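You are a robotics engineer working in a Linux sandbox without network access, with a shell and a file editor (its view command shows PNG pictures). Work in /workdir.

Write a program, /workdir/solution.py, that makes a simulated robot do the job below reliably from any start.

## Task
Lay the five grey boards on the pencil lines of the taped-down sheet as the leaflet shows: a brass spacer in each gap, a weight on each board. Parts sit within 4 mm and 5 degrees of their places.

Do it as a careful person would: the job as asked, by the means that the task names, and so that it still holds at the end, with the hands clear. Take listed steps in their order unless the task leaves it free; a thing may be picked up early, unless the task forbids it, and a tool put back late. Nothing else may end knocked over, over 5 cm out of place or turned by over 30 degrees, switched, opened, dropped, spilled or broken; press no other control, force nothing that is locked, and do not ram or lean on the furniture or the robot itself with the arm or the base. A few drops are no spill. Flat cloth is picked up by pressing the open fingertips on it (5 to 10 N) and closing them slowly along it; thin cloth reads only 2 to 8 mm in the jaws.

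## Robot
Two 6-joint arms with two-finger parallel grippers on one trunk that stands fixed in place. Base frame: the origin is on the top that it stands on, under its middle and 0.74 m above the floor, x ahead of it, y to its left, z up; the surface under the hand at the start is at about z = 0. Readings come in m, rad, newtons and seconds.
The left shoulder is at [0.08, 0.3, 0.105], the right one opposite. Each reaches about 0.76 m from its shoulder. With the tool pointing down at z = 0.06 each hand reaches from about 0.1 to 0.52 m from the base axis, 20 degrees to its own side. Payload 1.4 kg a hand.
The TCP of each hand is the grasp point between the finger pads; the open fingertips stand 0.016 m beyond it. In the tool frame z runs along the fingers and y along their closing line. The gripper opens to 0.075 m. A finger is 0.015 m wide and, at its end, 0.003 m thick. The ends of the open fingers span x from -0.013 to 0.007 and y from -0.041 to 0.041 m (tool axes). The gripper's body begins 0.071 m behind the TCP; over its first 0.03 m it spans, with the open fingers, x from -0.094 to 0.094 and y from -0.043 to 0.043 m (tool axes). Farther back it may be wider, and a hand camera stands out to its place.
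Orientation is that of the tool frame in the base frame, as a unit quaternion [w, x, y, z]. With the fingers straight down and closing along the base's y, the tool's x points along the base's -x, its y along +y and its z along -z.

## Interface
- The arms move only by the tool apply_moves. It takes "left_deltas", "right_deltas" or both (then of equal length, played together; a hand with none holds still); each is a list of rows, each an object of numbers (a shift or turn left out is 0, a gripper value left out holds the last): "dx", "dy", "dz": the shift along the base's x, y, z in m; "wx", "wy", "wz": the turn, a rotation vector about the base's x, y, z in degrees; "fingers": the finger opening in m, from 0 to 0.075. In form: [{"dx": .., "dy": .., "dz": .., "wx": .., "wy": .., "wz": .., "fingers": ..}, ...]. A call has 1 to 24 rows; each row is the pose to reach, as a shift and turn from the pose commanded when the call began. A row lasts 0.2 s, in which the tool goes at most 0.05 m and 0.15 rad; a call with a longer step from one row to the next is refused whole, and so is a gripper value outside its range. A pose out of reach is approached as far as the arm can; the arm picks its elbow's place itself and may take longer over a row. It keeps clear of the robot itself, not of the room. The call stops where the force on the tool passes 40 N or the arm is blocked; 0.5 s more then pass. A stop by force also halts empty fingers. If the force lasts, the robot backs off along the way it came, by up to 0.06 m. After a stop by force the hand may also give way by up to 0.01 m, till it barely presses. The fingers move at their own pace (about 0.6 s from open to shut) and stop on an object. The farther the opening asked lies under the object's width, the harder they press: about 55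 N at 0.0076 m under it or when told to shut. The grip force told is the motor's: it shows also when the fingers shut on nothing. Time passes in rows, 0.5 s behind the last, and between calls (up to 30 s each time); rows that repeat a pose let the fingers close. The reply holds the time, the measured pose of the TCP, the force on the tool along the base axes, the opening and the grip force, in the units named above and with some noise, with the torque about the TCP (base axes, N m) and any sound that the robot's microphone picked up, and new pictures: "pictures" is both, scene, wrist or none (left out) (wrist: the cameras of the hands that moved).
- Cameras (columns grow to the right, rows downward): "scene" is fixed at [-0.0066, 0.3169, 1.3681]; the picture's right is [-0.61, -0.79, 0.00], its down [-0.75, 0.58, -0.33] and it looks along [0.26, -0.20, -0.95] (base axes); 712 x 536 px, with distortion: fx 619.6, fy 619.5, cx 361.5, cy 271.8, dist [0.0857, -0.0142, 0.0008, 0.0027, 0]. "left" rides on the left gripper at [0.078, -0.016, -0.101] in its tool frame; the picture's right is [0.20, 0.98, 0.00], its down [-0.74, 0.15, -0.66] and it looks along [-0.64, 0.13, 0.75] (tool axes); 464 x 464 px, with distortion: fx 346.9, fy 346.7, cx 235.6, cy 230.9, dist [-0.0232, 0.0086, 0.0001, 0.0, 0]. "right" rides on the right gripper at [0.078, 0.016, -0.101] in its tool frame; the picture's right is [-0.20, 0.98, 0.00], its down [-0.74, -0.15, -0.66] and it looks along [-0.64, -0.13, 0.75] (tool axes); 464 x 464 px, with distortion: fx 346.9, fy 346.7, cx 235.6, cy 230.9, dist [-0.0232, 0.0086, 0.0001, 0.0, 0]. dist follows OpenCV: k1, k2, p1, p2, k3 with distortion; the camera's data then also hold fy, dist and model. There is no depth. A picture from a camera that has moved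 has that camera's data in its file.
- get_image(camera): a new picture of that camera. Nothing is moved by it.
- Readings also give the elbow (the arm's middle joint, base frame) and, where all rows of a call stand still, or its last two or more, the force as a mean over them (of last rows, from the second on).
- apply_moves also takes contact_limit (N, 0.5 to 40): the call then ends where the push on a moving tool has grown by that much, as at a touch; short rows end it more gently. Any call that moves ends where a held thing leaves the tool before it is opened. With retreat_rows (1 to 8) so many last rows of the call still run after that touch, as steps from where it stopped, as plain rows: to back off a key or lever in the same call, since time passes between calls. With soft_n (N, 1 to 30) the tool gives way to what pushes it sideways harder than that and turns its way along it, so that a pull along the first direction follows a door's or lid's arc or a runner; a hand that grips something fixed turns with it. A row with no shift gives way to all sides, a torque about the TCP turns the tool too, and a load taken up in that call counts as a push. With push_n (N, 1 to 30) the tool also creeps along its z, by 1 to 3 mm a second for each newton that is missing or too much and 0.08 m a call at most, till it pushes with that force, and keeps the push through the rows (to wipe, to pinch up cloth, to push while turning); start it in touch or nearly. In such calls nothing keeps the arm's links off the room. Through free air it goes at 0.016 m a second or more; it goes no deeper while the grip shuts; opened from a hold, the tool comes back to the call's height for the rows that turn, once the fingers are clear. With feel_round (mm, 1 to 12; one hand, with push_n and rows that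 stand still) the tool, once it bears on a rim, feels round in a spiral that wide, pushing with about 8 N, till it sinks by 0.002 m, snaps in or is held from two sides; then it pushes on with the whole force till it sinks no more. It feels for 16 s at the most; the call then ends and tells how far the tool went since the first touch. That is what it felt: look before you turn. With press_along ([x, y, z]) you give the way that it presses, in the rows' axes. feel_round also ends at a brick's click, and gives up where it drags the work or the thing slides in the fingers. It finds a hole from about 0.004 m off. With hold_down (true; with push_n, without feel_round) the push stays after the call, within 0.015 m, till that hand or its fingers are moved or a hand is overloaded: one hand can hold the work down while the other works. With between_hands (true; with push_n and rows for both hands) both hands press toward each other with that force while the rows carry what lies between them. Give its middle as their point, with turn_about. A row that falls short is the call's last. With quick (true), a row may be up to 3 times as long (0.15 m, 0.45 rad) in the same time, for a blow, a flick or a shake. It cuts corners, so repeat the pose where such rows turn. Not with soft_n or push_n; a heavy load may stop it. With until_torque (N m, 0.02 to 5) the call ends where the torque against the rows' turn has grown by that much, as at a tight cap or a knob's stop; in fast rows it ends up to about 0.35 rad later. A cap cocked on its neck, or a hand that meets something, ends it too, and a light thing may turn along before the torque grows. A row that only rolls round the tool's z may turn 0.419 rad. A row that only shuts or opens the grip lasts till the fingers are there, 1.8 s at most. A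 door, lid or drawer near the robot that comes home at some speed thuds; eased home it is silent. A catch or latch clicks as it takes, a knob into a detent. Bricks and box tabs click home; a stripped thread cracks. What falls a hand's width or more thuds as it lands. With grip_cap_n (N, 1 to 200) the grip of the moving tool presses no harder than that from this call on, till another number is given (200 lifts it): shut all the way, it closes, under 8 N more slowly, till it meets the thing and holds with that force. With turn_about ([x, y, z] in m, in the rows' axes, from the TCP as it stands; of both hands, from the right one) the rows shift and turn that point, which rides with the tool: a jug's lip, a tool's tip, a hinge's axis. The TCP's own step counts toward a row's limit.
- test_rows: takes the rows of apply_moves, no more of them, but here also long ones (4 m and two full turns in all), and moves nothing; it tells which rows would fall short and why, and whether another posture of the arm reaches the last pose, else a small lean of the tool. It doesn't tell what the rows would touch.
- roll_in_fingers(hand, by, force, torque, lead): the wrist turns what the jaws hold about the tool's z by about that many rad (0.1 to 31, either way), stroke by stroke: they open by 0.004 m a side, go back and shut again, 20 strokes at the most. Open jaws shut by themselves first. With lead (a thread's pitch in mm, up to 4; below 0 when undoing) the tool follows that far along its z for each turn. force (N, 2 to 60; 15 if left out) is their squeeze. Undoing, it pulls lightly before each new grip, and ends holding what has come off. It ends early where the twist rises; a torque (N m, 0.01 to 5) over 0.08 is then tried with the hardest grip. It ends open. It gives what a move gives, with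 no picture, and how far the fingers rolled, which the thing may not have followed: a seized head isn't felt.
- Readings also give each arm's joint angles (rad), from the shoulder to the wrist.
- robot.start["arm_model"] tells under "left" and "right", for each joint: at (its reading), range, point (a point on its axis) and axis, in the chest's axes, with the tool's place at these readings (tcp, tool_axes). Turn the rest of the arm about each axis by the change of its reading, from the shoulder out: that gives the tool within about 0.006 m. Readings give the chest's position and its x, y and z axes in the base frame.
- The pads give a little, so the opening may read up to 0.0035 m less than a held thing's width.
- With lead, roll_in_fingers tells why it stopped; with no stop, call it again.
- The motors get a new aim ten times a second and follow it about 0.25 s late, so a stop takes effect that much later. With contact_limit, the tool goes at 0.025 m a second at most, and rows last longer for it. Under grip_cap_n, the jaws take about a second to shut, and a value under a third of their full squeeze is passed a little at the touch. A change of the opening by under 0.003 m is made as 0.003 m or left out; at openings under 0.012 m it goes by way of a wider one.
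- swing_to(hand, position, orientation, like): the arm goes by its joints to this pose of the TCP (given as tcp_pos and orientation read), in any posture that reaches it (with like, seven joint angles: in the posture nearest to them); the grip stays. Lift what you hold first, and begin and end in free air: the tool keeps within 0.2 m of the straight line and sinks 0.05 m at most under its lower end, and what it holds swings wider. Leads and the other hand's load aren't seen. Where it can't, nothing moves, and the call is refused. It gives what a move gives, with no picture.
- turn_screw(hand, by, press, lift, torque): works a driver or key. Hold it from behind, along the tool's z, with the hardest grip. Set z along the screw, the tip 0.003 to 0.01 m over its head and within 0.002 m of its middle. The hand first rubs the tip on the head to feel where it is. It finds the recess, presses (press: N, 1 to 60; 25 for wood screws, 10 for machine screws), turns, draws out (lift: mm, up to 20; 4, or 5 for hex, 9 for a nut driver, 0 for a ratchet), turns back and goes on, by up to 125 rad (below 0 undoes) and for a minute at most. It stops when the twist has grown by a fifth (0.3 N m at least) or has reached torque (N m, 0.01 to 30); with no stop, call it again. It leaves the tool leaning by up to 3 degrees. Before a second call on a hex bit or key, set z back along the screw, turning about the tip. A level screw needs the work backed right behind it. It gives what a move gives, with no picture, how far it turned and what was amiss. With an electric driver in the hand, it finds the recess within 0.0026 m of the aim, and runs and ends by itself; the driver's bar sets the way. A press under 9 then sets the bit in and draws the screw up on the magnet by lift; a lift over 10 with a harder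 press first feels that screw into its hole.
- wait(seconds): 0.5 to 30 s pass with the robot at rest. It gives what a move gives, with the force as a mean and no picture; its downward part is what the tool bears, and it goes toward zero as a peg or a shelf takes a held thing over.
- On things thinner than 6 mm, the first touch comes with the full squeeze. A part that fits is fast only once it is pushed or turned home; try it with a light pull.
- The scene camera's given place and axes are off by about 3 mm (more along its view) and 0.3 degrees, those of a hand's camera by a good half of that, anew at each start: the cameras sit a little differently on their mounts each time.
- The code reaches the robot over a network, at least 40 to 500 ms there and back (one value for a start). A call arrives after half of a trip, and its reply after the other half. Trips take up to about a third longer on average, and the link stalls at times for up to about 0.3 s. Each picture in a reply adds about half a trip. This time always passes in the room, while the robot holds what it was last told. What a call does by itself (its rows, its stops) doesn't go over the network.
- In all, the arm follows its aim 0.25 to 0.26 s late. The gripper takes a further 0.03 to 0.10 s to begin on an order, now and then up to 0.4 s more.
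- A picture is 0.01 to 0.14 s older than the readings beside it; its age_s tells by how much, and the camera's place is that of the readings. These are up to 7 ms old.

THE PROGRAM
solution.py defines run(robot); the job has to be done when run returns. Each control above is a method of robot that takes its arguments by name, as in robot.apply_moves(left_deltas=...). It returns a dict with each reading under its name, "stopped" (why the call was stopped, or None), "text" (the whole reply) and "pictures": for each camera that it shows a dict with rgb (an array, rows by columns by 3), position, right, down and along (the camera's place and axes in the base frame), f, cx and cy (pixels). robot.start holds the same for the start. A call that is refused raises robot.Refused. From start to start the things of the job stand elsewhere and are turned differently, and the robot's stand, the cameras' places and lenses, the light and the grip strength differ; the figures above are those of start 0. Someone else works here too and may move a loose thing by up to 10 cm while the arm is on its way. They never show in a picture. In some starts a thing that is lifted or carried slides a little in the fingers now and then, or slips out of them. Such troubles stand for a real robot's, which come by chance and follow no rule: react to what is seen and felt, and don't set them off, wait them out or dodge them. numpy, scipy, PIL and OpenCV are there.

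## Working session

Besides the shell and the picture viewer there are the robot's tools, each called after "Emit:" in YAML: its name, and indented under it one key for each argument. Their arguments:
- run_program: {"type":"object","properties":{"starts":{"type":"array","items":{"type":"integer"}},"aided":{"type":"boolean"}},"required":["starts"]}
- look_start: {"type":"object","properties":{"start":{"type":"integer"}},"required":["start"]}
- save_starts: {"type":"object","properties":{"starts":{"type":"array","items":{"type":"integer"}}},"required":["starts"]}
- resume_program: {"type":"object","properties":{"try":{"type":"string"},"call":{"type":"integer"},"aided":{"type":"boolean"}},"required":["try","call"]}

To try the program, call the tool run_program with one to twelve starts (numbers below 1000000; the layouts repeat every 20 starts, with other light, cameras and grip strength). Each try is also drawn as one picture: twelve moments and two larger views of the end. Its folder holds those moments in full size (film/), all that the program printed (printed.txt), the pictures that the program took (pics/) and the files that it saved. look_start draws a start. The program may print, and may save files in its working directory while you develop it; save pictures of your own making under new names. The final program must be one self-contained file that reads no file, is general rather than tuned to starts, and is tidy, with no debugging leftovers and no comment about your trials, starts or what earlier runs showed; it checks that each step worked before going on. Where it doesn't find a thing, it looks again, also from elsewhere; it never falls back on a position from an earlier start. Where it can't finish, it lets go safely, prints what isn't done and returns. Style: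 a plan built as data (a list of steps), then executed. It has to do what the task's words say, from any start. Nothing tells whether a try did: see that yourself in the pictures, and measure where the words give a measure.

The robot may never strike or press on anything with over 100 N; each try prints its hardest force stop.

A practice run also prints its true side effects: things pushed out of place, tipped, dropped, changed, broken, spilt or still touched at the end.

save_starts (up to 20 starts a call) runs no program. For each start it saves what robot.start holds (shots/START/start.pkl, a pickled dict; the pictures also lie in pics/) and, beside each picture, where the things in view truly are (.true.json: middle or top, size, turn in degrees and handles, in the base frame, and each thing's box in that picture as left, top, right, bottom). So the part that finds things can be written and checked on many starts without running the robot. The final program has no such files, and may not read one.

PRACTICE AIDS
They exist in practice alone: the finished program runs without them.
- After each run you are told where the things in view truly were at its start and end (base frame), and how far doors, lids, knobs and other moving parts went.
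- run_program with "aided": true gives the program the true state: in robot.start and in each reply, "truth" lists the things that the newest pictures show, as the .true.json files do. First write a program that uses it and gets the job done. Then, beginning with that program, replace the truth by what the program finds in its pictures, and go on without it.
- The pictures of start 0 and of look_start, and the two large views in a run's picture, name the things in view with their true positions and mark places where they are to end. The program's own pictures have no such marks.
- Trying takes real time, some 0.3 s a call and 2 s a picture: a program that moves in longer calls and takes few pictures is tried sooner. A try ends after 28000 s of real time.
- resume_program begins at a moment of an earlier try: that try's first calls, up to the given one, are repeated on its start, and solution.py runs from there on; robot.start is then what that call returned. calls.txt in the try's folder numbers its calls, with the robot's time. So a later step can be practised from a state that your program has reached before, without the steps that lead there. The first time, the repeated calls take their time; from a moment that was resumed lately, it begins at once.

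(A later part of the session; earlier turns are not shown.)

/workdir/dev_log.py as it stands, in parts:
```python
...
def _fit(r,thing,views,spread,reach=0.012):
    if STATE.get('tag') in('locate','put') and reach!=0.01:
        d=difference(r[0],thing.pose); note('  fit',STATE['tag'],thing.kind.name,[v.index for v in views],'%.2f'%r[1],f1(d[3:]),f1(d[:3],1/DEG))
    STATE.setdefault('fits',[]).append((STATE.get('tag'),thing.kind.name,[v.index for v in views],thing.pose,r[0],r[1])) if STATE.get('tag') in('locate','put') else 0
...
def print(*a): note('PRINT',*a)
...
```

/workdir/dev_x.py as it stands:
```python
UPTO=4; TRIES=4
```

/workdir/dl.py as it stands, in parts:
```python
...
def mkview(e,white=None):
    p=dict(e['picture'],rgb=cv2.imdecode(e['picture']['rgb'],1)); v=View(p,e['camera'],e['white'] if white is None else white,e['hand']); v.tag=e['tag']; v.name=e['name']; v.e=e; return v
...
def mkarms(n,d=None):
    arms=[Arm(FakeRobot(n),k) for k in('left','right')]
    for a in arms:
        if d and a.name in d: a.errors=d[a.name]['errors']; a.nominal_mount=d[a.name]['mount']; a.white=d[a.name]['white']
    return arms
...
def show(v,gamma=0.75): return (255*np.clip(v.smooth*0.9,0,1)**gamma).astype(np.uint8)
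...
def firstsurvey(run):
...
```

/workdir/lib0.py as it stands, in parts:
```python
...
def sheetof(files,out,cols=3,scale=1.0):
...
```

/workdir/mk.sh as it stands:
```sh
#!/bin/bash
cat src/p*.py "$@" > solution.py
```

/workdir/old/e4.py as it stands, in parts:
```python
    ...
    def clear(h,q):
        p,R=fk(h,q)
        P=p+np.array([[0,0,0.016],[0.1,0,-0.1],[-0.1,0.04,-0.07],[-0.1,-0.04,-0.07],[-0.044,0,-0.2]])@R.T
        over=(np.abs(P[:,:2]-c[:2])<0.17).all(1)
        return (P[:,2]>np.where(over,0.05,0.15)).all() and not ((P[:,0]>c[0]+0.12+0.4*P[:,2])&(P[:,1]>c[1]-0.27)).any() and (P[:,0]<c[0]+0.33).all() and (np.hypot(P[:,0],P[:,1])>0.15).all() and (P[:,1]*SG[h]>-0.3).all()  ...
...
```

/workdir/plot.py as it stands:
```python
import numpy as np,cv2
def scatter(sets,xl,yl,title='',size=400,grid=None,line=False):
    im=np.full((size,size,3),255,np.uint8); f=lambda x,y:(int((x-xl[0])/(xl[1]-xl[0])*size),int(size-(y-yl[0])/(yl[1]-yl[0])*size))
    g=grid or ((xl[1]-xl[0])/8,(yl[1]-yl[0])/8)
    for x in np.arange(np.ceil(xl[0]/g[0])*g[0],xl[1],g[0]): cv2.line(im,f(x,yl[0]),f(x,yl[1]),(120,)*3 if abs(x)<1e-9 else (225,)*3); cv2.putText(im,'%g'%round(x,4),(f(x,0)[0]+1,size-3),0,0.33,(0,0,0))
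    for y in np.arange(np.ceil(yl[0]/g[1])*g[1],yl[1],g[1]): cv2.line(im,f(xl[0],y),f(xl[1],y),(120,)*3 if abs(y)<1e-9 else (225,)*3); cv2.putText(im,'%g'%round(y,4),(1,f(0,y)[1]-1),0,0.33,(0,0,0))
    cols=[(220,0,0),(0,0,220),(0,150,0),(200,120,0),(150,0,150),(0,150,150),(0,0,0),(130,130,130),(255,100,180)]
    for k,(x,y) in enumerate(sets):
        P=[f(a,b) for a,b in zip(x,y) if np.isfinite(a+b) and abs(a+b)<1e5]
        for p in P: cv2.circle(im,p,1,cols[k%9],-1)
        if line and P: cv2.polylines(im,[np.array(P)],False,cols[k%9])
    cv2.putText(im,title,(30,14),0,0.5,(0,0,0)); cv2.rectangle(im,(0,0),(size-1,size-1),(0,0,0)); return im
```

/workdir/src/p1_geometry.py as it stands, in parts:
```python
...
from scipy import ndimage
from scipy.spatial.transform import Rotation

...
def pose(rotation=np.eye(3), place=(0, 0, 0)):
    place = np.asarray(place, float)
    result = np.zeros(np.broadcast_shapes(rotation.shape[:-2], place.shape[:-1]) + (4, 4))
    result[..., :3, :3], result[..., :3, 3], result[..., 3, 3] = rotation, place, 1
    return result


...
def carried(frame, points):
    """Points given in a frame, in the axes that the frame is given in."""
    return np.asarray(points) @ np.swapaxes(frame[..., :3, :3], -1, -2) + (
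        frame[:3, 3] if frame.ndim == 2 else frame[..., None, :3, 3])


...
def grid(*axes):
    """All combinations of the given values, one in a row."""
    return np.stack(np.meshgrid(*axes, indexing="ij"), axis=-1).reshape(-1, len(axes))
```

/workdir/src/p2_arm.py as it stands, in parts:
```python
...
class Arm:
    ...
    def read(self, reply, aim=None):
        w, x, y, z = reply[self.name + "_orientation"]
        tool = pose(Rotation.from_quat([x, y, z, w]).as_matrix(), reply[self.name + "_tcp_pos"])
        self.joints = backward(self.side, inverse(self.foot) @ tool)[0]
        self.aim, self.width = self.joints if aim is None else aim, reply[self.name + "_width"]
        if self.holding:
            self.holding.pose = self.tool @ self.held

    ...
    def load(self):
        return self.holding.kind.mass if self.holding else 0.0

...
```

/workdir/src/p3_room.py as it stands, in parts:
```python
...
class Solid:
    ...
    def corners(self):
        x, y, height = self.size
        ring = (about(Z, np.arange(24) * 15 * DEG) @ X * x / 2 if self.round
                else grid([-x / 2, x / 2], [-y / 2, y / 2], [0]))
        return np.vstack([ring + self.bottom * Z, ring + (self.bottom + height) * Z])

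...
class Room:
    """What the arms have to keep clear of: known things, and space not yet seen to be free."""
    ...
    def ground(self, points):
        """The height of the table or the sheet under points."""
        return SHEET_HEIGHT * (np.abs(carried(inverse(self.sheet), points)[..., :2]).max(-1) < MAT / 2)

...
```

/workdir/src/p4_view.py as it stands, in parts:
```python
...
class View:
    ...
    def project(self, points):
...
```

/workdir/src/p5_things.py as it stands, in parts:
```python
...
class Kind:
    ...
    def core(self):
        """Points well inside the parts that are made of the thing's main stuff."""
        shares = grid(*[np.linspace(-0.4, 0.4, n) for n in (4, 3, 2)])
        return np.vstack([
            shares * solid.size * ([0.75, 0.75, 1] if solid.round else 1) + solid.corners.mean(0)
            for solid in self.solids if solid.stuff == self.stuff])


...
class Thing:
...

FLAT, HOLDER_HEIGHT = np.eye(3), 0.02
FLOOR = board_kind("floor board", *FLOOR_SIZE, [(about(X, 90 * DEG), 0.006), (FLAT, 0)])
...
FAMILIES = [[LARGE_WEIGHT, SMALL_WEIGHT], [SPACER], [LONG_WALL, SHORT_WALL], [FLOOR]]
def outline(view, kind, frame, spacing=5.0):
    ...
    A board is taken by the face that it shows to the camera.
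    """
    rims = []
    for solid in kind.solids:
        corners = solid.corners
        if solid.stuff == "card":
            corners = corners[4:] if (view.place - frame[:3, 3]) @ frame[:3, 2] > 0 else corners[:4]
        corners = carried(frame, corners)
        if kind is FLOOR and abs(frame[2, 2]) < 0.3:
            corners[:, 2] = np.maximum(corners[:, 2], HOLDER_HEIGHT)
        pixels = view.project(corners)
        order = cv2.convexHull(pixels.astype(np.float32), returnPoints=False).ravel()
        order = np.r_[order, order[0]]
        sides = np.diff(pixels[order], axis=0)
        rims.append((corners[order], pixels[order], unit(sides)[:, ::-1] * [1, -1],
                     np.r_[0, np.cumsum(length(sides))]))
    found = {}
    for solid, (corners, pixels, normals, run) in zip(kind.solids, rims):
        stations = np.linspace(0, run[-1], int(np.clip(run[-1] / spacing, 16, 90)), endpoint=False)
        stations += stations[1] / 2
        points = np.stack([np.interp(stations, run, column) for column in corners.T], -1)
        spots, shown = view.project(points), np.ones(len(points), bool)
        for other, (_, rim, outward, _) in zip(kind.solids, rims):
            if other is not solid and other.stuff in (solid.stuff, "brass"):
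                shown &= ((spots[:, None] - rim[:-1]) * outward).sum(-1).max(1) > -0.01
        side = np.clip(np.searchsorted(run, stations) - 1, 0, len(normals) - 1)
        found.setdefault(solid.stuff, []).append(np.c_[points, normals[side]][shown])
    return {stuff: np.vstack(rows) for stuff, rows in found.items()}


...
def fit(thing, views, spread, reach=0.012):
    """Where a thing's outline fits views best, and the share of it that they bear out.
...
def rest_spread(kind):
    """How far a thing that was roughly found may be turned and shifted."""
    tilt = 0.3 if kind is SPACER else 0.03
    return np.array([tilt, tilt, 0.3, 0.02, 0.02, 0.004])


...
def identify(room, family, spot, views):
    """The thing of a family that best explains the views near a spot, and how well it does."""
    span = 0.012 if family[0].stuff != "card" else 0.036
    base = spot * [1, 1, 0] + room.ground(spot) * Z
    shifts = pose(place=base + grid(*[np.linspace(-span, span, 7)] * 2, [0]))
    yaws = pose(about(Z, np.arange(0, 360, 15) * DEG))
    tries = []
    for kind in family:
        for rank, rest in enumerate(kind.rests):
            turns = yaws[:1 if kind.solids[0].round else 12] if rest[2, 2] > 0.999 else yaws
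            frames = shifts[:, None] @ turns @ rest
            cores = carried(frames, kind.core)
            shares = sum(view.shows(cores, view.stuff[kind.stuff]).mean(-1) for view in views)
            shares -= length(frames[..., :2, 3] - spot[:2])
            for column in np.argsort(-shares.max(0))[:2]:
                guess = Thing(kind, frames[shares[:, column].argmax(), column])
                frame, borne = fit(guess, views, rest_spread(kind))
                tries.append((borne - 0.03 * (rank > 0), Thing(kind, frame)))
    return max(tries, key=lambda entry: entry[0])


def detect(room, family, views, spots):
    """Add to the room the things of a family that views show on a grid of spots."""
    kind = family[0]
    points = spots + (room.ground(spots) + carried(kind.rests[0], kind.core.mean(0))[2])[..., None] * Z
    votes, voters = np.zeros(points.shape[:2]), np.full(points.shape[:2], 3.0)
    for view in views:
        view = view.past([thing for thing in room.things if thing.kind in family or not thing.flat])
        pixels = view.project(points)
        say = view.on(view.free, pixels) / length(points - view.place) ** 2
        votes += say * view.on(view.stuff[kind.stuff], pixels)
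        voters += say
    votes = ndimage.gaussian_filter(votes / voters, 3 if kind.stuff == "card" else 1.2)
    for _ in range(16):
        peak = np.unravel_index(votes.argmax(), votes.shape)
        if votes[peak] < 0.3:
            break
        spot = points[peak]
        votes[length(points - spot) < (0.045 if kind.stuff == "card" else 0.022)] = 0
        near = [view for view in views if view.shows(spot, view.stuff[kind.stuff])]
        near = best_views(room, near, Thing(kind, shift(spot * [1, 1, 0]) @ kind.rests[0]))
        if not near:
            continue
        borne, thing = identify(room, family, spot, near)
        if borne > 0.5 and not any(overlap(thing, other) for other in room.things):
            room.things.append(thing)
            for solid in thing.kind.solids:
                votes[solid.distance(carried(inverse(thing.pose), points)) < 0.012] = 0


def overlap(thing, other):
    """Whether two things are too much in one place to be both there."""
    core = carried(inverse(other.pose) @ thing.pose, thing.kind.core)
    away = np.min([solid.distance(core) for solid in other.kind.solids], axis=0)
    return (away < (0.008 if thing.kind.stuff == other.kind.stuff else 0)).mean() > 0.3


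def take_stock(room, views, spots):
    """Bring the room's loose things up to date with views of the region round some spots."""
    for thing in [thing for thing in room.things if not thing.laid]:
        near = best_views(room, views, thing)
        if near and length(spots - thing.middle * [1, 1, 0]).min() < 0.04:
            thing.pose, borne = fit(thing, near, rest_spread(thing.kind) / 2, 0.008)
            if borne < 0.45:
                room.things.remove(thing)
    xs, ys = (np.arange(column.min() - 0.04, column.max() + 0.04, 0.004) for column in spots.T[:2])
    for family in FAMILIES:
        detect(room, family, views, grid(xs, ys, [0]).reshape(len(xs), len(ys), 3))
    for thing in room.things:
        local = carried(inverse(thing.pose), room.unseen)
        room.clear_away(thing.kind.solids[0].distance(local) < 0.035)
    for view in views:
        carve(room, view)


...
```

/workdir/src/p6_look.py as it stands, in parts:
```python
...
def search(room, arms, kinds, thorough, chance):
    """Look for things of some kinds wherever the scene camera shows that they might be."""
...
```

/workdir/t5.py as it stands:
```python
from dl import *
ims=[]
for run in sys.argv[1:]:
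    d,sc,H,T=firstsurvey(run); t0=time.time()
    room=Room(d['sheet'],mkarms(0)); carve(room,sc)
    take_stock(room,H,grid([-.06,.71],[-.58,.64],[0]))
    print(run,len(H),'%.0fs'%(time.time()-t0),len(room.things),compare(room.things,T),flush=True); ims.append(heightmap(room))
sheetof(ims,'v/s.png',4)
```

View /workdir/v/a.png

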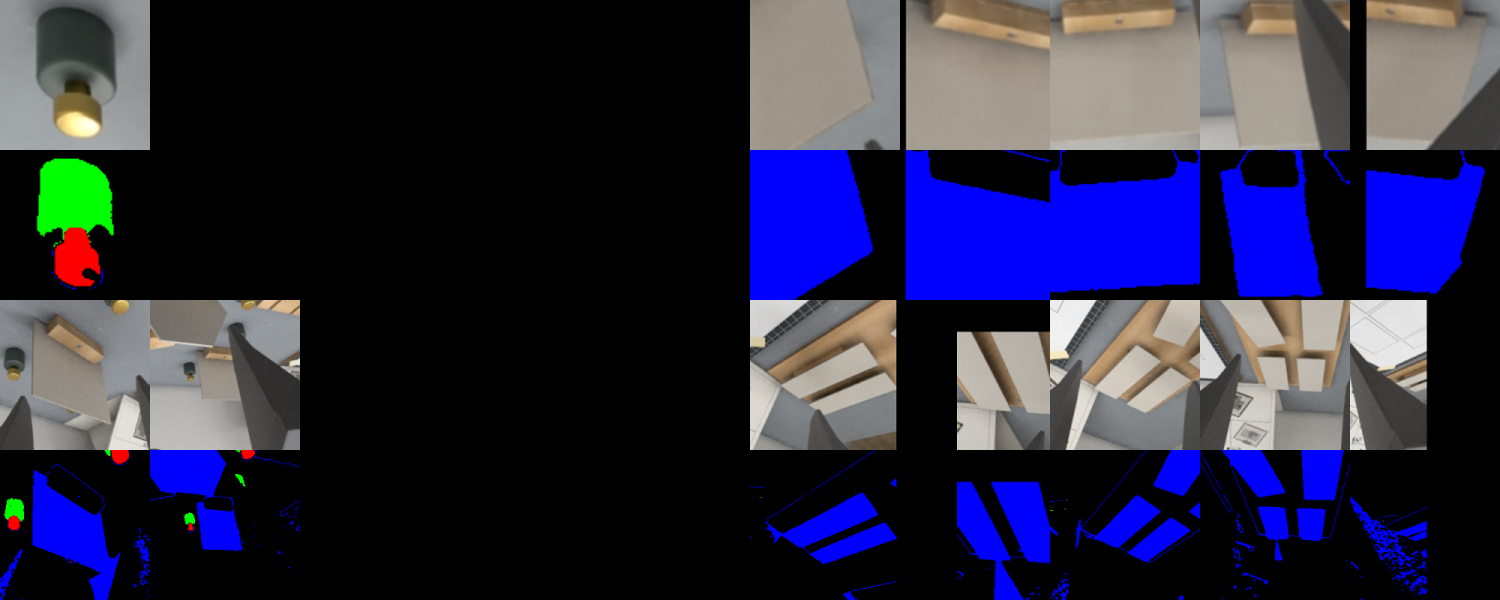

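```bash
cd /workdir && cat > t16.py <<'E'
from dl import *
import dl
run=sys.argv[1]; d,sc,H,T=firstsurvey(run); room=Room(d['sheet'],mkarms(0))
_id=dl.identify; _fit=dl.fit; L=[]
def fit2(t,v,s,r=0.012):
    f,b=_fit(t,v,s,r); L.append('%s%s%.2f'%(t.kind.name[:2],'' if abs(t.pose[2,2])>.95 else '^',b)); return f,b
def id2(room,family,spot,views):
    L.clear(); b,t=_id(room,family,spot,views); print(family[0].name,(spot*1e3).round(),[v.index for v in views],'->',t.kind.name,(t.middle*1e3).round(),'%.2f'%b,'ovl' if any(overlap(t,o) for o in room.things) else '',' '.join(L) if b<0.8 else ''); return b,t
dl.identify=id2; dl.fit=fit2
take_stock(room,H,grid([-.06,.71],[-.58,.64],[0]))
E
python3 t16.py 010_start5 | grep weight | cut -c1-200 & python3 t16.py 010_start1 | cut -c1-200 > /tmp/o; wait; cat /tmp/o
```

```text
large weight [492.  52.  22.] [34, 47, 33] -> large weight [502.  63.  19.] 0.83  
large weight [ 388. -128.   22.] [37, 33, 40] -> small weight [ 397. -122.   19.] 0.83  
large weight [ 440. -184.   22.] [37, 32, 33] -> small weight [ 450. -179.   19.] 0.86  
large weight [116.   4.  22.] [44] -> small weight [115.   5.  22.] 0.25  la0.04 la^0.05 la^0.08 sm0.25 sm^0.24 sm^0.10
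large weight [396. -56.  22.] [47, 42, 34] -> small weight [401. -50.  20.] 0.51  la0.10 la^0.15 la^0.11 sm0.51 sm^0.25 sm^0.25
large weight [480.  32.  22.] [47, 33, 37] -> large weight [501.  65.  19.] 0.81 ovl 
large weight [464.  56.  22.] [34, 25, 33] -> large weight [502.  62.  19.] 0.74 ovl la0.74 la^0.24 la^0.25 sm0.25 sm^0.16 sm^0.17
large weight [500.  20.  22.] [47, 42, 37] -> large weight [499.  60.  23.] 0.42 ovl la0.28 la^0.45 la^0.24 sm0.28 sm^0.18 sm^0.16
large weight [128. -16.  22.] [44] -> small weight [112.  14.  15.] 0.18  la0.05 la^0.03 la^0.12 sm0.12 sm^0.21 sm^0.16
large weight [ 364. -128.   22.] [40] -> small weight [ 399. -122.   16.] 0.56 ovl la0.10 la^0.23 la^0.10 sm0.30 sm^0.59 sm^0.58
large weight [ 424. -200.   22.] [37] -> small weight [ 451. -177.   16.] 0.46 ovl la0.02 la^0.04 la^0.04 sm0.38 sm^0.49 sm^0.33
large weight [ 172. -100.   22.] [51, 40, 36] -> small weight [171. -99.  25.] 0.22  la0.07 la^0.19 la^0.14 sm0.22 sm^0.17 sm^0.19
large weight [180.  28.  22.] [36, 51] -> small weight [189.  45.  19.] 0.79  la0.06 la^0.04 la^0.14 sm0.79 sm^0.29 sm^0.49
large weight [ 316. -288.   22.] [47, 37, 36] -> small weight [ 329. -288.   21.] 0.74  la0.09 la^0.04 la^0.08 sm0.74 sm^0.13 sm^0.16
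large weight [ 412. -236.   22.] [47, 40, 41] -> small weight [ 423. -233.   20.] 0.72  la0.06 la^0.10 la^0.12 sm0.72 sm^0.09 sm^0.16
large weight [160. -80.  22.] [51, 44, 49] -> small weight [163. -82.  22.] 0.21  la0.04 la^0.15 la^0.12 sm0.21 sm^0.13 sm^0.13
large weight [ 152. -112.   22.] [51, 44] -> large weight [172. -88.  19.] 0.39  la0.39 la^0.21 la^0.23 sm0.18 sm^0.15 sm^0.18
large weight [ 568. -268.   22.] [41, 37] -> small weight [ 598. -255.   15.] 0.52  la0.11 la^0.17 la^0.19 sm0.35 sm^0.55 sm^0.55
large weight [192. -88.  22.] [51, 40, 44] -> small weight [178. -95.  23.] 0.23  la0.06 la^0.08 la^0.12 sm0.23 sm^0.19 sm^0.16
large weight [176. -64.  22.] [36, 44] -> large weight [173. -86.  21.] 0.73  la0.73 la^0.28 la^0.19 sm0.17 sm^0.20 sm^0.20
large weight [ 388. -232.   22.] [47, 36, 51] -> small weight [ 421. -232.   14.] 0.12 ovl la0.02 la^0.02 la^0.03 sm0.07 sm^0.15 sm^0.14
spacer [ 224. -168.    6.] [40, 51, 36] -> spacer [ 237. -171.    6.] 0.85  
spacer [ 212. -248.    6.] [51, 36, 29] -> spacer [ 207. -243.    5.] 0.87  
spacer [372. -60.   6.] [40, 51, 36] -> spacer [357. -57.  13.] 0.76  sp0.68 sp0.64 sp^0.79 sp^0.77 sp0.75 sp0.64 sp^0.37 sp^0.40
spacer [656. -92.   6.] [45, 39, 36] -> spacer [646. -92.   7.] 0.75  sp0.75 sp0.73 sp^0.68 sp^0.70 sp0.22 sp0.45 sp^0.30 sp^0.31
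long wall [-100. -456.   21.] [42, 46, 50] -> short wall [-121. -468.   -1.] 0.17  lo0.05 lo0.00 lo0.18 lo0.18 sh0.01 sh0.01 sh0.20 sh0.19
long wall [-100.   64.   21.] [34, 35, 49] -> short wall [-122.   59.    1.] 0.10  lo0.05 lo0.05 lo0.04 lo0.01 sh0.05 sh0.03 sh0.13 sh0.13
long wall [500. 400.  21.] [25, 30, 27] -> short wall [484. 401.  21.] 0.83  
long wall [-100. -504.   21.] [42, 46, 50] -> short wall [-121. -489.   -1.] 0.15  lo0.05 lo0.00 lo0.16 lo0.17 sh0.01 sh0.05 sh0.18 sh0.18
long wall [-100.  -56.   21.] [44, 49, 35] -> short wall [-95. -43.  21.] 0.05  lo0.05 lo0.03 lo0.06 lo0.04 sh0.05 sh0.03 sh0.06 sh0.05
long wall [444. 472.  21.] [30, 23, 26] -> long wall [472. 474.  22.] 0.92  
long wall [308. 388.  21.] [22, 26, 23] -> short wall [321. 392.  22.] 0.94  
long wall [-100.   16.   21.] [44, 34, 49] -> long wall [-104.   54.   21.] 0.03  lo0.03 lo0.00 lo0.05 lo0.02 sh0.02 sh0.00 sh0.00 sh0.01
long wall [332. 484.  21.] [26, 23, 24] -> short wall [326. 483.  22.] 0.94  
long wall [-92. 464.  21.] [33, 31, 49] -> long wall [-92. 488.  -0.] 0.27  lo0.12 lo0.11 lo0.30 lo0.28 sh0.10 sh0.10 sh0.26 sh0.25
long wall [-100.  112.   21.] [34, 35, 49] -> long wall [-110.  101.   21.] 0.05  lo0.05 lo0.05 lo0.05 lo0.08 sh0.05 sh0.04 sh0.04 sh0.04
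long wall [-100.  528.   21.] [33, 31, 49] -> long wall [-92. 504.  -0.] 0.25  lo0.04 lo0.11 lo0.26 lo0.28 sh0.10 sh0.10 sh0.24 sh0.26
long wall [ 552. -208.   21.] [41, 37, 45] -> long wall [ 581. -184.   21.] 0.13  lo0.13 lo0.10 lo0.05 lo0.02 sh0.10 sh0.09 sh0.05 sh0.14
long wall [ -72. -420.   21.] [46, 50] -> long wall [ -89. -456.    0.] 0.40  lo0.24 lo0.13 lo0.43 lo0.43 sh0.25 sh0.24 sh0.03 sh0.41
long wall [-100.  576.   21.] [31, 33, 49] -> long wall [-92. 601.   0.] 0.21  lo0.08 lo0.08 lo0.24 lo0.07 sh0.10 sh0.07 sh0.04 sh0.02
long wall [-100. -104.   21.] [44, 49, 35] -> short wall [-110.  -82.   22.] 0.06  lo0.06 lo0.04 lo0.03 lo0.03 sh0.03 sh0.06 sh0.04 sh0.06
floor board [ -88. -460.   61.] [42, 46, 50] -> floor board [-121. -502.   -1.] 0.32  fl^0.02 fl^0.02 fl0.35 fl0.31
floor board [-100.   88.   61.] [34, 35, 49] -> floor board [-132.   88.    1.] 0.16  fl^0.11 fl^0.11 fl0.03 fl0.19
floor board [-72. 216.  61.] [35, 34, 49] -> floor board [-61. 183.  59.] 0.20  fl^0.20 fl^0.20 fl0.02 fl0.01
floor board [-100. -416.   61.] [42] -> floor board [-131. -452.    1.] 0.19  fl^0.17 fl^0.18 fl0.02 fl0.22
floor board [-100.  -44.   61.] [44, 35] -> floor board [-131.  -38.    1.] 0.04  fl^0.00 fl^0.00 fl0.07 fl0.02
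floor board [ 552. -220.   61.] [41, 45, 37] -> floor board [ 521. -201.   61.] 0.47  fl^0.47 fl^0.47 fl0.08 fl0.05
floor board [-100. -124.   61.] [49, 44] -> floor board [-120.  -86.   -2.] 0.28  fl^0.05 fl^0.05 fl0.31 fl0.02
floor board [ -52. -376.   61.] [46] -> floor board [ -76. -376.   61.] 0.00  fl^0.00 fl^0.00 fl0.03 fl0.02
floor board [-76. 168.  61.] [35, 34] -> floor board [-61. 147.  57.] 0.32  fl^0.32 fl^0.32 fl0.02 fl0.02
floor board [ 512. -244.   61.] [41, 37, 47] -> floor board [ 510. -255.   60.] 0.21  fl^0.21 fl^0.21 fl0.06 fl0.03
floor board [-76. 436.  61.] [33, 31, 49] -> floor board [-121.  459.   -0.] 0.27  fl^0.13 fl^0.13 fl0.30 fl0.08
floor board [-100.    4.   61.] [44, 49] -> floor board [-120.   -8.   -1.] 0.15  fl^0.02 fl^0.02 fl0.18 fl0.06
floor board [-100. -368.   61.] [46] -> floor board [-118. -381.    1.] 0.36  fl^0.00 fl^0.00 fl0.39 fl0.39
floor board [-80. 516.  61.] [33, 31, 49] -> floor board [-122.  506.    0.] 0.23  fl^0.01 fl^0.01 fl0.26 fl0.24
floor board [-100.  252.   61.] [35, 34, 49] -> floor board [-123.  217.    1.] 0.18  fl^0.11 fl^0.11 fl0.04 fl0.21
floor board [ 524. -176.   61.] [41, 45, 36] -> floor board [ 522. -166.   59.] 0.14  fl^0.14 fl^0.14 fl0.06 fl0.06
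```

```bash
cd /workdir && cat > ed.py <<'E'
def sub(f,a,b,cnt=1):
    import glob
    f=glob.glob(f'/workdir/src/{f}*')[0] if len(f)==2 else f
    s=open(f).read(); assert a in s,(f,a[:60]); open(f,'w').write(s.replace(a,b,cnt))
def func(f,name,new):
    """replace a top-level def/class (or method if name starts with a dot)"""
    import glob,re
    f=glob.glob(f'/workdir/src/{f}*')[0]; s=open(f).read(); ind='    ' if name[0]=='.' else ''
    m=re.search(r'^(%s@.*\n)*%s(def|class) %s\b'%(ind,ind,name.lstrip('.')),s,re.M); assert m,(f,name)
    e=re.search(r'\n\n+(?=%s)'%(r' {0,4}\S' if ind else r'\S'),s[m.end():]); end=m.end()+e.start() if e else len(s.rstrip('\n'))
    if not new.strip(): s=s[:m.start()]+s[end:].lstrip('\n')
    else: s=s[:m.start()]+new.strip('\n')+s[end:]
    open(f,'w').write(s)
E
python3 - <<'E'
from ed import *
sub('p5','''        if kind is FLOOR and abs(frame[2, 2]) < 0.3:
            corners[:, 2] = np.maximum(corners[:, 2], HOLDER_HEIGHT)
''','')
sub('p5','''        spots, shown = view.project(points), np.ones(len(points), bool)
''','''        spots, in_holder = view.project(points), kind is FLOOR and abs(frame[2, 2]) < 0.3
        shown = points[:, 2] > (HOLDER_HEIGHT if in_holder else -1)
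''')
sub('p5','FLAT, HOLDER_HEIGHT = np.eye(3), 0.02','FLAT, HOLDER_HEIGHT = np.eye(3), 0.025')
sub('p5','''    return max(tries, key=lambda entry: entry[0])
''','''    best = max(tries, key=lambda entry: entry[0])[1]
    for kind in family:
        frame, borne = fit(Thing(kind, best.pose), views, rest_spread(kind))
        tries.append((borne - 0.03, Thing(kind, frame)))
    return max(tries, key=lambda entry: entry[0])
''')
sub('p5','''def detect(room, family, views, spots):
    """Add to the room the things of a family that views show on a grid of spots."""
    kind = family[0]
    points = spots + (room.ground(spots) + carried(kind.rests[0], kind.core.mean(0))[2])[..., None] * Z
''','''def detect(room, family, views, spots):
    """Add to the room the things of a family that views show near some spots."""
    kind = family[0]
    xs, ys = (np.arange(column.min() - 0.04, column.max() + 0.04, 0.004) for column in spots.T[:2])
    points = grid(xs, ys, [0]).reshape(len(xs), len(ys), 3)
    wanted = KDTree(spots).query(points)[0] < 0.045
    points[..., 2] = room.ground(points) + carried(kind.rests[0], kind.core.mean(0))[2]
''')
sub('p5','votes = ndimage.gaussian_filter(votes / voters,','votes = wanted * ndimage.gaussian_filter(votes / voters,')
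sub('p5','''    xs, ys = (np.arange(column.min() - 0.04, column.max() + 0.04, 0.004) for column in spots.T[:2])
    for family in FAMILIES:
        detect(room, family, views, grid(xs, ys, [0]).reshape(len(xs), len(ys), 3))
''','''    for family in FAMILIES:
        detect(room, family, views, spots)
''')
sub('p1','from scipy.spatial.transform','from scipy.spatial import KDTree\nfrom scipy.spatial.transform')
E
sed -i 's/grid(\[-.06,.71\],\[-.58,.64\],\[0\])/grid(np.arange(-.03,.72,.03),np.arange(-.57,.66,.03),[0])/' t5.py t16.py
echo 'TRIES=6' > dev_x.py; ./mk.sh dev_log.py dev_x.py; python3 -c "import solution"
```

```text
(no output)
```

Emit:
run_program:
  starts: [0,10,18,3]
  aided: true

```text
start 0: the program ran to its end; ended at 166 s after 76 calls; force stops 0; side effects: none; picture: runs/012_start0/film.png
truly, at the start (base frame, m): grey floor board middle [0.515, -0.3, 0.061], turned 0.0 degrees; long wall board middle [0.47, 0.391, 0.021], turned -90.0 degrees; long wall board middle [0.472, 0.3, 0.021], turned -92.0 degrees; short wall board middle [0.316, 0.389, 0.021], turned -95.0 degrees; short wall board middle [0.315, 0.306, 0.021], turned -92.0 degrees; brass spacer middle [0.366, -0.197, 0.019], turned 102.0 degrees; brass spacer middle [0.35, -0.116, 0.012], turned -90.0 degrees; brass spacer middle [0.25, -0.217, 0.016], turned -139.0 degrees; brass spacer middle [0.158, -0.242, 0.012], turned 124.0 degrees; large iron weight middle [0.442, -0.179, 0.022], turned 1.0 degrees; small iron weight middle [0.383, -0.362, 0.022], turned 47.0 degrees; small iron weight middle [0.58, -0.19, 0.022], turned -31.0 degrees; small iron weight middle [0.441, -0.283, 0.022], turned -69.0 degrees; small iron weight middle [0.589,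 -0.29, 0.022], turned -124.0 degrees; six-sided bottom board middle [0.33, -0.475, 0.059], turned -180.0 degrees; pressing pad middle [0.465, -0.475, 0.015], turned -90.0 degrees
truly, at the end (base frame, m): grey floor board middle [0.515, -0.3, 0.061], turned 0.0 degrees; long wall board middle [0.47, 0.391, 0.021], turned -90.0 degrees; long wall board middle [0.472, 0.3, 0.021], turned -92.0 degrees; short wall board middle [0.316, 0.389, 0.021], turned -95.0 degrees; short wall board middle [0.315, 0.306, 0.021], turned -92.0 degrees; brass spacer middle [0.366, -0.197, 0.019], turned 102.0 degrees; brass spacer middle [0.35, -0.116, 0.012], turned -90.0 degrees; brass spacer middle [0.25, -0.217, 0.016], turned -139.0 degrees; brass spacer middle [0.158, -0.242, 0.012], turned 124.0 degrees; large iron weight middle [0.442, -0.179, 0.022], turned 1.0 degrees; small iron weight middle [0.383, -0.362, 0.022], turned 47.0 degrees; small iron weight middle [0.58, -0.19, 0.022], turned -31.0 degrees; small iron weight middle [0.441, -0.283, 0.022], turned -69.0 degrees; small iron weight middle [0.589, -0.29, 0.022], turned -124.0 degrees; six-sided bottom board middle [0.33, -0.475, 0.059], turned -180.0 degrees; small wall board middle [0.31, -0.615, 0.029], turned -90.0 degrees
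crash

start 10: the program ran to its end; ended at 182 s after 75 calls; force stops 0; side effects: none; picture: runs/012_start10/film.png
truly, at the start (base frame, m): grey floor board middle [0.515, -0.35, 0.061], turned 0.0 degrees; long wall board middle [0.472, 0.34, 0.021], turned -88.0 degrees; long wall board middle [0.47, 0.248, 0.021], turned -96.0 degrees; short wall board middle [0.326, 0.336, 0.021], turned -85.0 degrees; short wall board middle [0.322, 0.248, 0.021], turned -80.0 degrees; brass spacer middle [0.336, -0.166, 0.009], turned 104.0 degrees; brass spacer middle [0.169, -0.114, 0.012], turned 42.0 degrees; brass spacer middle [0.391, -0.428, 0.012], turned -71.0 degrees; brass spacer middle [0.189, -0.375, 0.012], turned -126.0 degrees; large iron weight middle [0.586, -0.241, 0.022], turned 57.0 degrees; small iron weight middle [0.683, -0.296, 0.022], turned -47.0 degrees; small iron weight middle [0.555, -0.43, 0.022], turned 170.0 degrees; small iron weight middle [0.463, -0.172, 0.022], turned -140.0 degrees; small iron weight middle [0.442, -0.23, 0.022], turned -124.0 degrees; six-sided bottom board middle [0.33, -0.525, 0.059], turned -180.0 degrees; pressing pad middle [0.465, -0.525, 0.015], turned -90.0 degrees
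truly, at the end (base frame, m): grey floor board middle [0.515, -0.35, 0.061], turned 0.0 degrees; long wall board middle [0.472, 0.34, 0.021], turned -88.0 degrees; long wall board middle [0.47, 0.248, 0.021], turned -96.0 degrees; short wall board middle [0.326, 0.336, 0.021], turned -85.0 degrees; short wall board middle [0.322, 0.248, 0.021], turned -80.0 degrees; brass spacer middle [0.336, -0.166, 0.009], turned 104.0 degrees; brass spacer middle [0.169, -0.114, 0.012], turned 42.0 degrees; brass spacer middle [0.391, -0.428, 0.012], turned -71.0 degrees; brass spacer middle [0.189, -0.375, 0.012], turned -126.0 degrees; large iron weight middle [0.586, -0.241, 0.022], turned 57.0 degrees; small iron weight middle [0.683, -0.296, 0.022], turned -47.0 degrees; small iron weight middle [0.555, -0.43, 0.022], turned 170.0 degrees; small iron weight middle [0.463, -0.172, 0.022], turned -140.0 degrees; small iron weight middle [0.442, -0.23, 0.022], turned -124.0 degrees; six-sided bottom board middle [0.33, -0.525, 0.059], turned -180.0 degrees; small wall board middle [0.31, -0.665, 0.029], turned -90.0 degrees
crash

start 18: the program ran to its end; ended at 193 s after 75 calls; force stops 0; side effects: none; picture: runs/012_start18/film.png
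truly, at the start (base frame, m): grey floor board middle [0.465, -0.3, 0.061], turned 0.0 degrees; long wall board middle [0.419, 0.391, 0.021], turned -96.0 degrees; long wall board middle [0.422, 0.3, 0.021], turned -92.0 degrees; short wall board middle [0.275, 0.389, 0.021], turned -99.0 degrees; short wall board middle [0.278, 0.298, 0.021], turned -81.0 degrees; brass spacer middle [0.148, -0.227, 0.012], turned -147.0 degrees; brass spacer middle [0.193, -0.196, 0.009], turned -2.0 degrees; brass spacer middle [0.31, -0.286, 0.02], turned 95.0 degrees; brass spacer middle [0.489, -0.187, 0.012], turned -85.0 degrees; large iron weight middle [0.353, -0.347, 0.022], turned 107.0 degrees; small iron weight middle [0.38, -0.208, 0.022], turned 128.0 degrees; small iron weight middle [0.418, -0.35, 0.022], turned 174.0 degrees; small iron weight middle [0.617, -0.342, 0.022], turned -172.0 degrees; small iron weight middle [0.624, -0.212, 0.022], turned 162.0 degrees; pressing pad middle [0.415, -0.475, 0.015], turned -90.0 degrees; leaflet middle [0.6, 0.08, 0.133], turned -91.0 degrees
truly, at the end (base frame, m): grey floor board middle [0.465, -0.3, 0.061], turned 0.0 degrees; long wall board middle [0.419, 0.391, 0.021], turned -96.0 degrees; long wall board middle [0.422, 0.3, 0.021], turned -92.0 degrees; short wall board middle [0.275, 0.389, 0.021], turned -99.0 degrees; short wall board middle [0.278, 0.298, 0.021], turned -81.0 degrees; brass spacer middle [0.148, -0.227, 0.012], turned -147.0 degrees; brass spacer middle [0.193, -0.196, 0.009], turned -2.0 degrees; brass spacer middle [0.31, -0.286, 0.02], turned 95.0 degrees; brass spacer middle [0.489, -0.187, 0.012], turned -85.0 degrees; large iron weight middle [0.353, -0.347, 0.022], turned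 107.0 degrees; small iron weight middle [0.38, -0.208, 0.022], turned 128.0 degrees; small iron weight middle [0.418, -0.35, 0.022], turned 174.0 degrees; small iron weight middle [0.617, -0.342, 0.022], turned -172.0 degrees; small iron weight middle [0.624, -0.212, 0.022], turned 162.0 degrees; six-sided bottom board middle [0.28, -0.475, 0.059], turned -180.0 degrees; small wall board middle [0.26, -0.615, 0.029], turned -90.0 degrees
crash

start 3: the program ran to its end; ended at 300 s after 123 calls; force stops 0; side effects: none; picture: runs/012_start3/film.png
truly, at the start (base frame, m): grey floor board middle [0.515, -0.2, 0.061], turned 0.0 degrees; long wall board middle [0.472, 0.49, 0.021], turned -88.0 degrees; long wall board middle [0.472, 0.4, 0.021], turned -92.0 degrees; short wall board middle [0.314, 0.492, 0.021], turned -85.0 degrees; short wall board middle [0.313, 0.405, 0.021], turned -87.0 degrees; brass spacer middle [0.147, -0.164, 0.012], turned 87.0 degrees; brass spacer middle [0.266, -0.148, 0.019], turned 103.0 degrees; small iron weight middle [0.399, -0.266, 0.022], turned -40.0 degrees; small iron weight middle [0.189, -0.11, 0.022], turned -151.0 degrees; six-sided bottom board middle [0.33, -0.375, 0.059], turned -180.0 degrees; pressing pad middle [0.465, -0.375, 0.015], turned -90.0 degrees; small wall board middle [0.382, -0.515, 0.029], turned -90.0 degrees; small wall board middle [0.418, -0.515, 0.029], turned -90.0 degrees; small wall board middle [0.346, -0.515, 0.029], turned -90.0 degrees; small wall board middle [0.454, -0.515, 0.029], turned -90.0 degrees; small wall board middle [0.31, -0.515, 0.029], turned -90.0 degrees
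truly, at the end (base frame, m): grey floor board middle [0.373, 0.166, 0.013], turned -92.0 degrees; long wall board middle [0.472, 0.49, 0.021], turned -88.0 degrees; long wall board middle [0.472, 0.4, 0.021], turned -92.0 degrees; short wall board middle [0.314, 0.492, 0.021], turned -85.0 degrees; short wall board middle [0.313, 0.405, 0.021], turned -87.0 degrees; brass spacer middle [0.147, -0.164, 0.012], turned 87.0 degrees; brass spacer middle [0.367, -0.034, 0.013], turned -141.0 degrees; brass spacer middle [0.625, -0.176, 0.012], turned 168.0 degrees; large iron weight middle [0.529, -0.09, 0.022], turned -96.0 degrees; leaflet middle [0.644, 0.19, 0.133], turned -90.0 degrees
crash
```

```bash
cd /workdir && for s in 0 3; do echo == $s; cut -c1-220 runs/012_start$s/events.txt | tail -22; done
```

```text
== 0
    look_round(room, arms, spots, needs, (0.26, 0.33), chance)
    ~~~~~~~~~~^^^^^^^^^^^^^^^^^^^^^^^^^^^^^^^^^^^^^^^^^^^^^^^^
  File "solution.py", line 1828, in g
    try: r=f(*a,**k)
           ~^^^^^^^^
  File "solution.py", line 1169, in look_round
    views += survey(room, arm, spots, own, distances, chance)
             ~~~~~~^^^^^^^^^^^^^^^^^^^^^^^^^^^^^^^^^^^^^^^^^^
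  File "solution.py", line 1153, in survey
    travel(room, arm, joints[chosen], WIDEST)
    ~~~~~~^^^^^^^^^^^^^^^^^^^^^^^^^^^^^^^^^^^
  File "solution.py", line 531, in travel
    arm.follow(path, fingers=fingers)
    ~~~~~~~~~~^^^^^^^^^^^^^^^^^^^^^^^
  File "solution.py", line 298, in follow
    self.send(path + leads + self.sag(path), **options)
    ~~~~~~~~~^^^^^^^^^^^^^^^^^^^^^^^^^^^^^^^^^^^^^^^^^^
  File "solution.py", line 287, in send
    raise Trouble(f"the {self.name} arm stopped short ({stopped})")
<run_path>.Trouble: the left arm stopped short (stopped in row 6 (left hand): the arm was blocked; the commanded pose is now the measured one)

   76    166 END 33 views
== 3
  123    300 CRASH Traceback (most recent call last):
  File "solution.py", line 1879, in run
    try: _run(spy)
         ~~~~^^^^^
  File "solution.py", line 1782, in run
    if not job.lay(step):
           ~~~~~~~^^^^^^
  File "solution.py", line 1725, in lay
    self.advance(step, lambda count: self.chance.uniform(0, 3 * attempt, count))
    ~~~~~~~~~~~~^^^^^^^^^^^^^^^^^^^^^^^^^^^^^^^^^^^^^^^^^^^^^^^^^^^^^^^^^^^^^^^^
  File "solution.py", line 1855, in advance
    checkpoint(s); note('ADVANCE',step); _adv(s,step,whim)
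                                         ~~~~^^^^^^^^^^^^^
  File "solution.py", line 1736, in advance
    cost, arm, *how = best_push(room, self.arms, thing, goal, whim)
                      ~~~~~~~~~^^^^^^^^^^^^^^^^^^^^^^^^^^^^^^^^^^^^
  File "solution.py", line 1594, in best_push
    costs = access(room, arm, tools, grips[0].opening, thing).sum(0) + TOUCH * blocked
            ~~~~~~~~~~~~~~~~~~~~~~~~~~~~~~~~~~~~~~~~~~~~~~~~~~~~~~~~~^~~~~~~~~~~~~~~~~
ValueError: operands could not be broadcast together with shapes (6,) (6,4) 

  123    300 END 49 views
```

```bash
cd /workdir && for s in 0 10 18; do grep STOP runs/012_start$s/events.txt | cut -c1-330; tail -3 runs/012_start$s/calls.txt; ls runs/012_start$s/film | tail -3; done; python3 - <<'E'
from dl import *
ims=[]
for s in (0,10,18):
    d=pickle.load(open(f'runs/012_start{s}/data.pkl','rb'))
    for e in d['views'][-3:]: print(s,e['name'],e['joints'],e['tool'][:3,3])
    ims.append(cv2.imread(sorted(glob.glob(f'runs/012_start{s}/film/*'))[-1])[...,::-1])
sheetof([cv2.resize(i,(534,402)) for i in ims],'v/a.png',3)
E
```

```text
   76    166 STOP t: 166.0 | left_tcp_pos: [0.179, 0.6061, 0.2001] | left_orientation: [0.084, -0.698, 0.707, 0.076] | left_ft_force: [0.8, 0.0, 0.3] | left_wrist_torque: [0.02, 0.04, -0.03] | left_width: 0.075 | left_gripper_force: 0.0 | left_joint angles: [-1.21, 0.222, 0.0, 1.258, 1.443, 1.639, 0.34] | left_elbow: [0.0879, 0.
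74 163.2 s apply_moves
75 163.3 s get_image
76 166.0 s apply_moves
09_133s.png
10_151s.png
11_166s.png
   75    182 STOP t: 181.8 | left_tcp_pos: [0.2577, 0.5717, 0.1695] | left_orientation: [0.155, -0.26, 0.952, -0.044] | left_ft_force: [1.3, -0.3, 0.6] | left_wrist_torque: [-0.03, 0.0, 0.03] | left_width: 0.075 | left_gripper_force: 0.0 | left_joint angles: [-1.021, 0.255, 0.0, 1.351, 1.367, 1.293, -0.464] | left_elbow: [0.1048
73 178.4 s apply_moves
74 178.6 s get_image
75 181.8 s apply_moves
09_149s.png
10_167s.png
11_182s.png
   75    193 STOP t: 192.8 | left_tcp_pos: [0.1521, 0.6123, 0.1925] | left_orientation: [0.109, -0.382, 0.915, 0.069] | left_ft_force: [-0.3, 0.5, 0.3] | left_wrist_torque: [-0.04, -0.01, -0.01] | left_width: 0.075 | left_gripper_force: 0.0 | left_joint angles: [-1.262, 0.161, 0.0, 1.368, 1.365, 1.496, -0.461] | left_elbow: [0.0
73 188.7 s apply_moves
74 189.0 s get_image
75 192.8 s apply_moves
09_150s.png
10_182s.png
11_193s.png
0 left [-0.13  0.53  0.95  1.33  1.24 -0.84] [0.5  0.33 0.17]
0 left [ 2.27 -0.53  2.13  1.36  1.43 -0.8 ] [-0.01  0.19  0.14]
0 left [-0.79 -0.27  1.98  1.45  1.56  0.33] [0.18 0.39 0.14]
10 left [ 1.28 -0.6   2.2   1.39  2.16  1.31] [0.16 0.17 0.14]
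10 left [ 2.22 -0.57  2.16  1.43  1.38 -0.83] [-0.01  0.19  0.14]
10 left [-0.4   0.42  1.12  1.33  1.19 -0.87] [0.45 0.43 0.17]
18 left [-0.43  0.69  0.7   1.34  1.85  0.69] [0.49 0.51 0.17]
18 left [0.49 0.07 1.56 1.13 1.87 0.8 ] [0.38 0.16 0.17]
18 left [-1.94 -0.4   2.07  1.45  1.62 -0.57] [0.   0.41 0.14]
```

View /workdir/v/a.png

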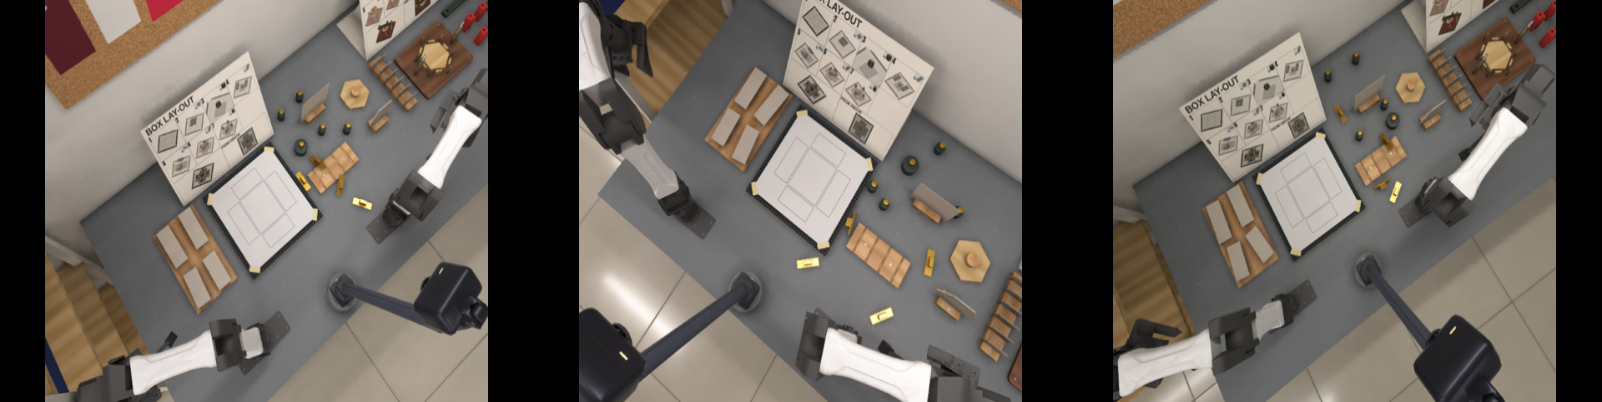

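```bash
cd /workdir && ls runs/012_start0 runs/012_start0/pics | head -20; python3 - <<'E'
from dl import *
for run in ('010_start0','010_start1','010_start5','010_start6','012_start3','012_start0','012_start10','012_start18'):
    d=pickle.load(open(f'runs/{run}/data.pkl','rb'))
    P=np.array([e['tool'][:3,3] for e in d['views'] if e['name']=='left']); print(run,P[np.argsort(-P[:,1])[:3]].round(2).tolist())
ims=[]
for run in ('012_start0','012_start10','012_start18','010_start0'):
    d=pickle.load(open(f'runs/{run}/data.pkl','rb'))
    E=[e for e in d['views'] if e['name']=='left']; e=max(E,key=lambda e:e['camera'][1,2]); print(e['camera'][:3,2:].T)
    ims.append(cv2.resize(show(mkview(e)),(350,350)))
sheetof(ims,'v/a.png',4)
E
```

```text
runs/012_start0:
calls.txt
data.pkl
events.txt
film
film.png
pics
printed.txt
solution.py

runs/012_start0/pics:
000_left.json
000_left.png
000_right.json
000_right.png
000_scene.json
000_scene.png
004_scene.json
004_scene.png
007_left.json
010_start0 [[0.1, 0.54, 0.17], [0.21, 0.44, 0.17], [0.18, 0.39, 0.14]]
010_start1 [[0.43, 0.58, 0.17], [0.39, 0.57, 0.17], [0.26, 0.57, 0.17]]
010_start5 [[0.42, 0.57, 0.17], [0.26, 0.5, 0.19], [0.22, 0.49, 0.17]]
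010_start6 [[0.32, 0.67, 0.17], [0.38, 0.57, 0.17], [0.4, 0.56, 0.17]]
012_start3 [[0.29, 0.47, 0.14], [0.19, 0.42, 0.12], [0.45, 0.4, 0.14]]
012_start0 [[0.2, 0.41, 0.17], [0.24, 0.39, 0.14], [0.18, 0.39, 0.14]]
012_start10 [[0.24, 0.48, 0.2], [0.45, 0.43, 0.17], [0.17, 0.41, 0.17]]
012_start18 [[0.49, 0.51, 0.17], [0.12, 0.42, 0.17], [0.15, 0.41, 0.17]]
[[-0.08  0.91 -0.41]
 [ 0.21  0.3   0.23]]
[[-0.25  0.88 -0.41]
 [ 0.2   0.3   0.23]]
[[ 0.28  0.87 -0.41]
 [ 0.46  0.4   0.23]]
[[-0.12  0.9  -0.42]
 [ 0.23  0.33  0.23]]
```

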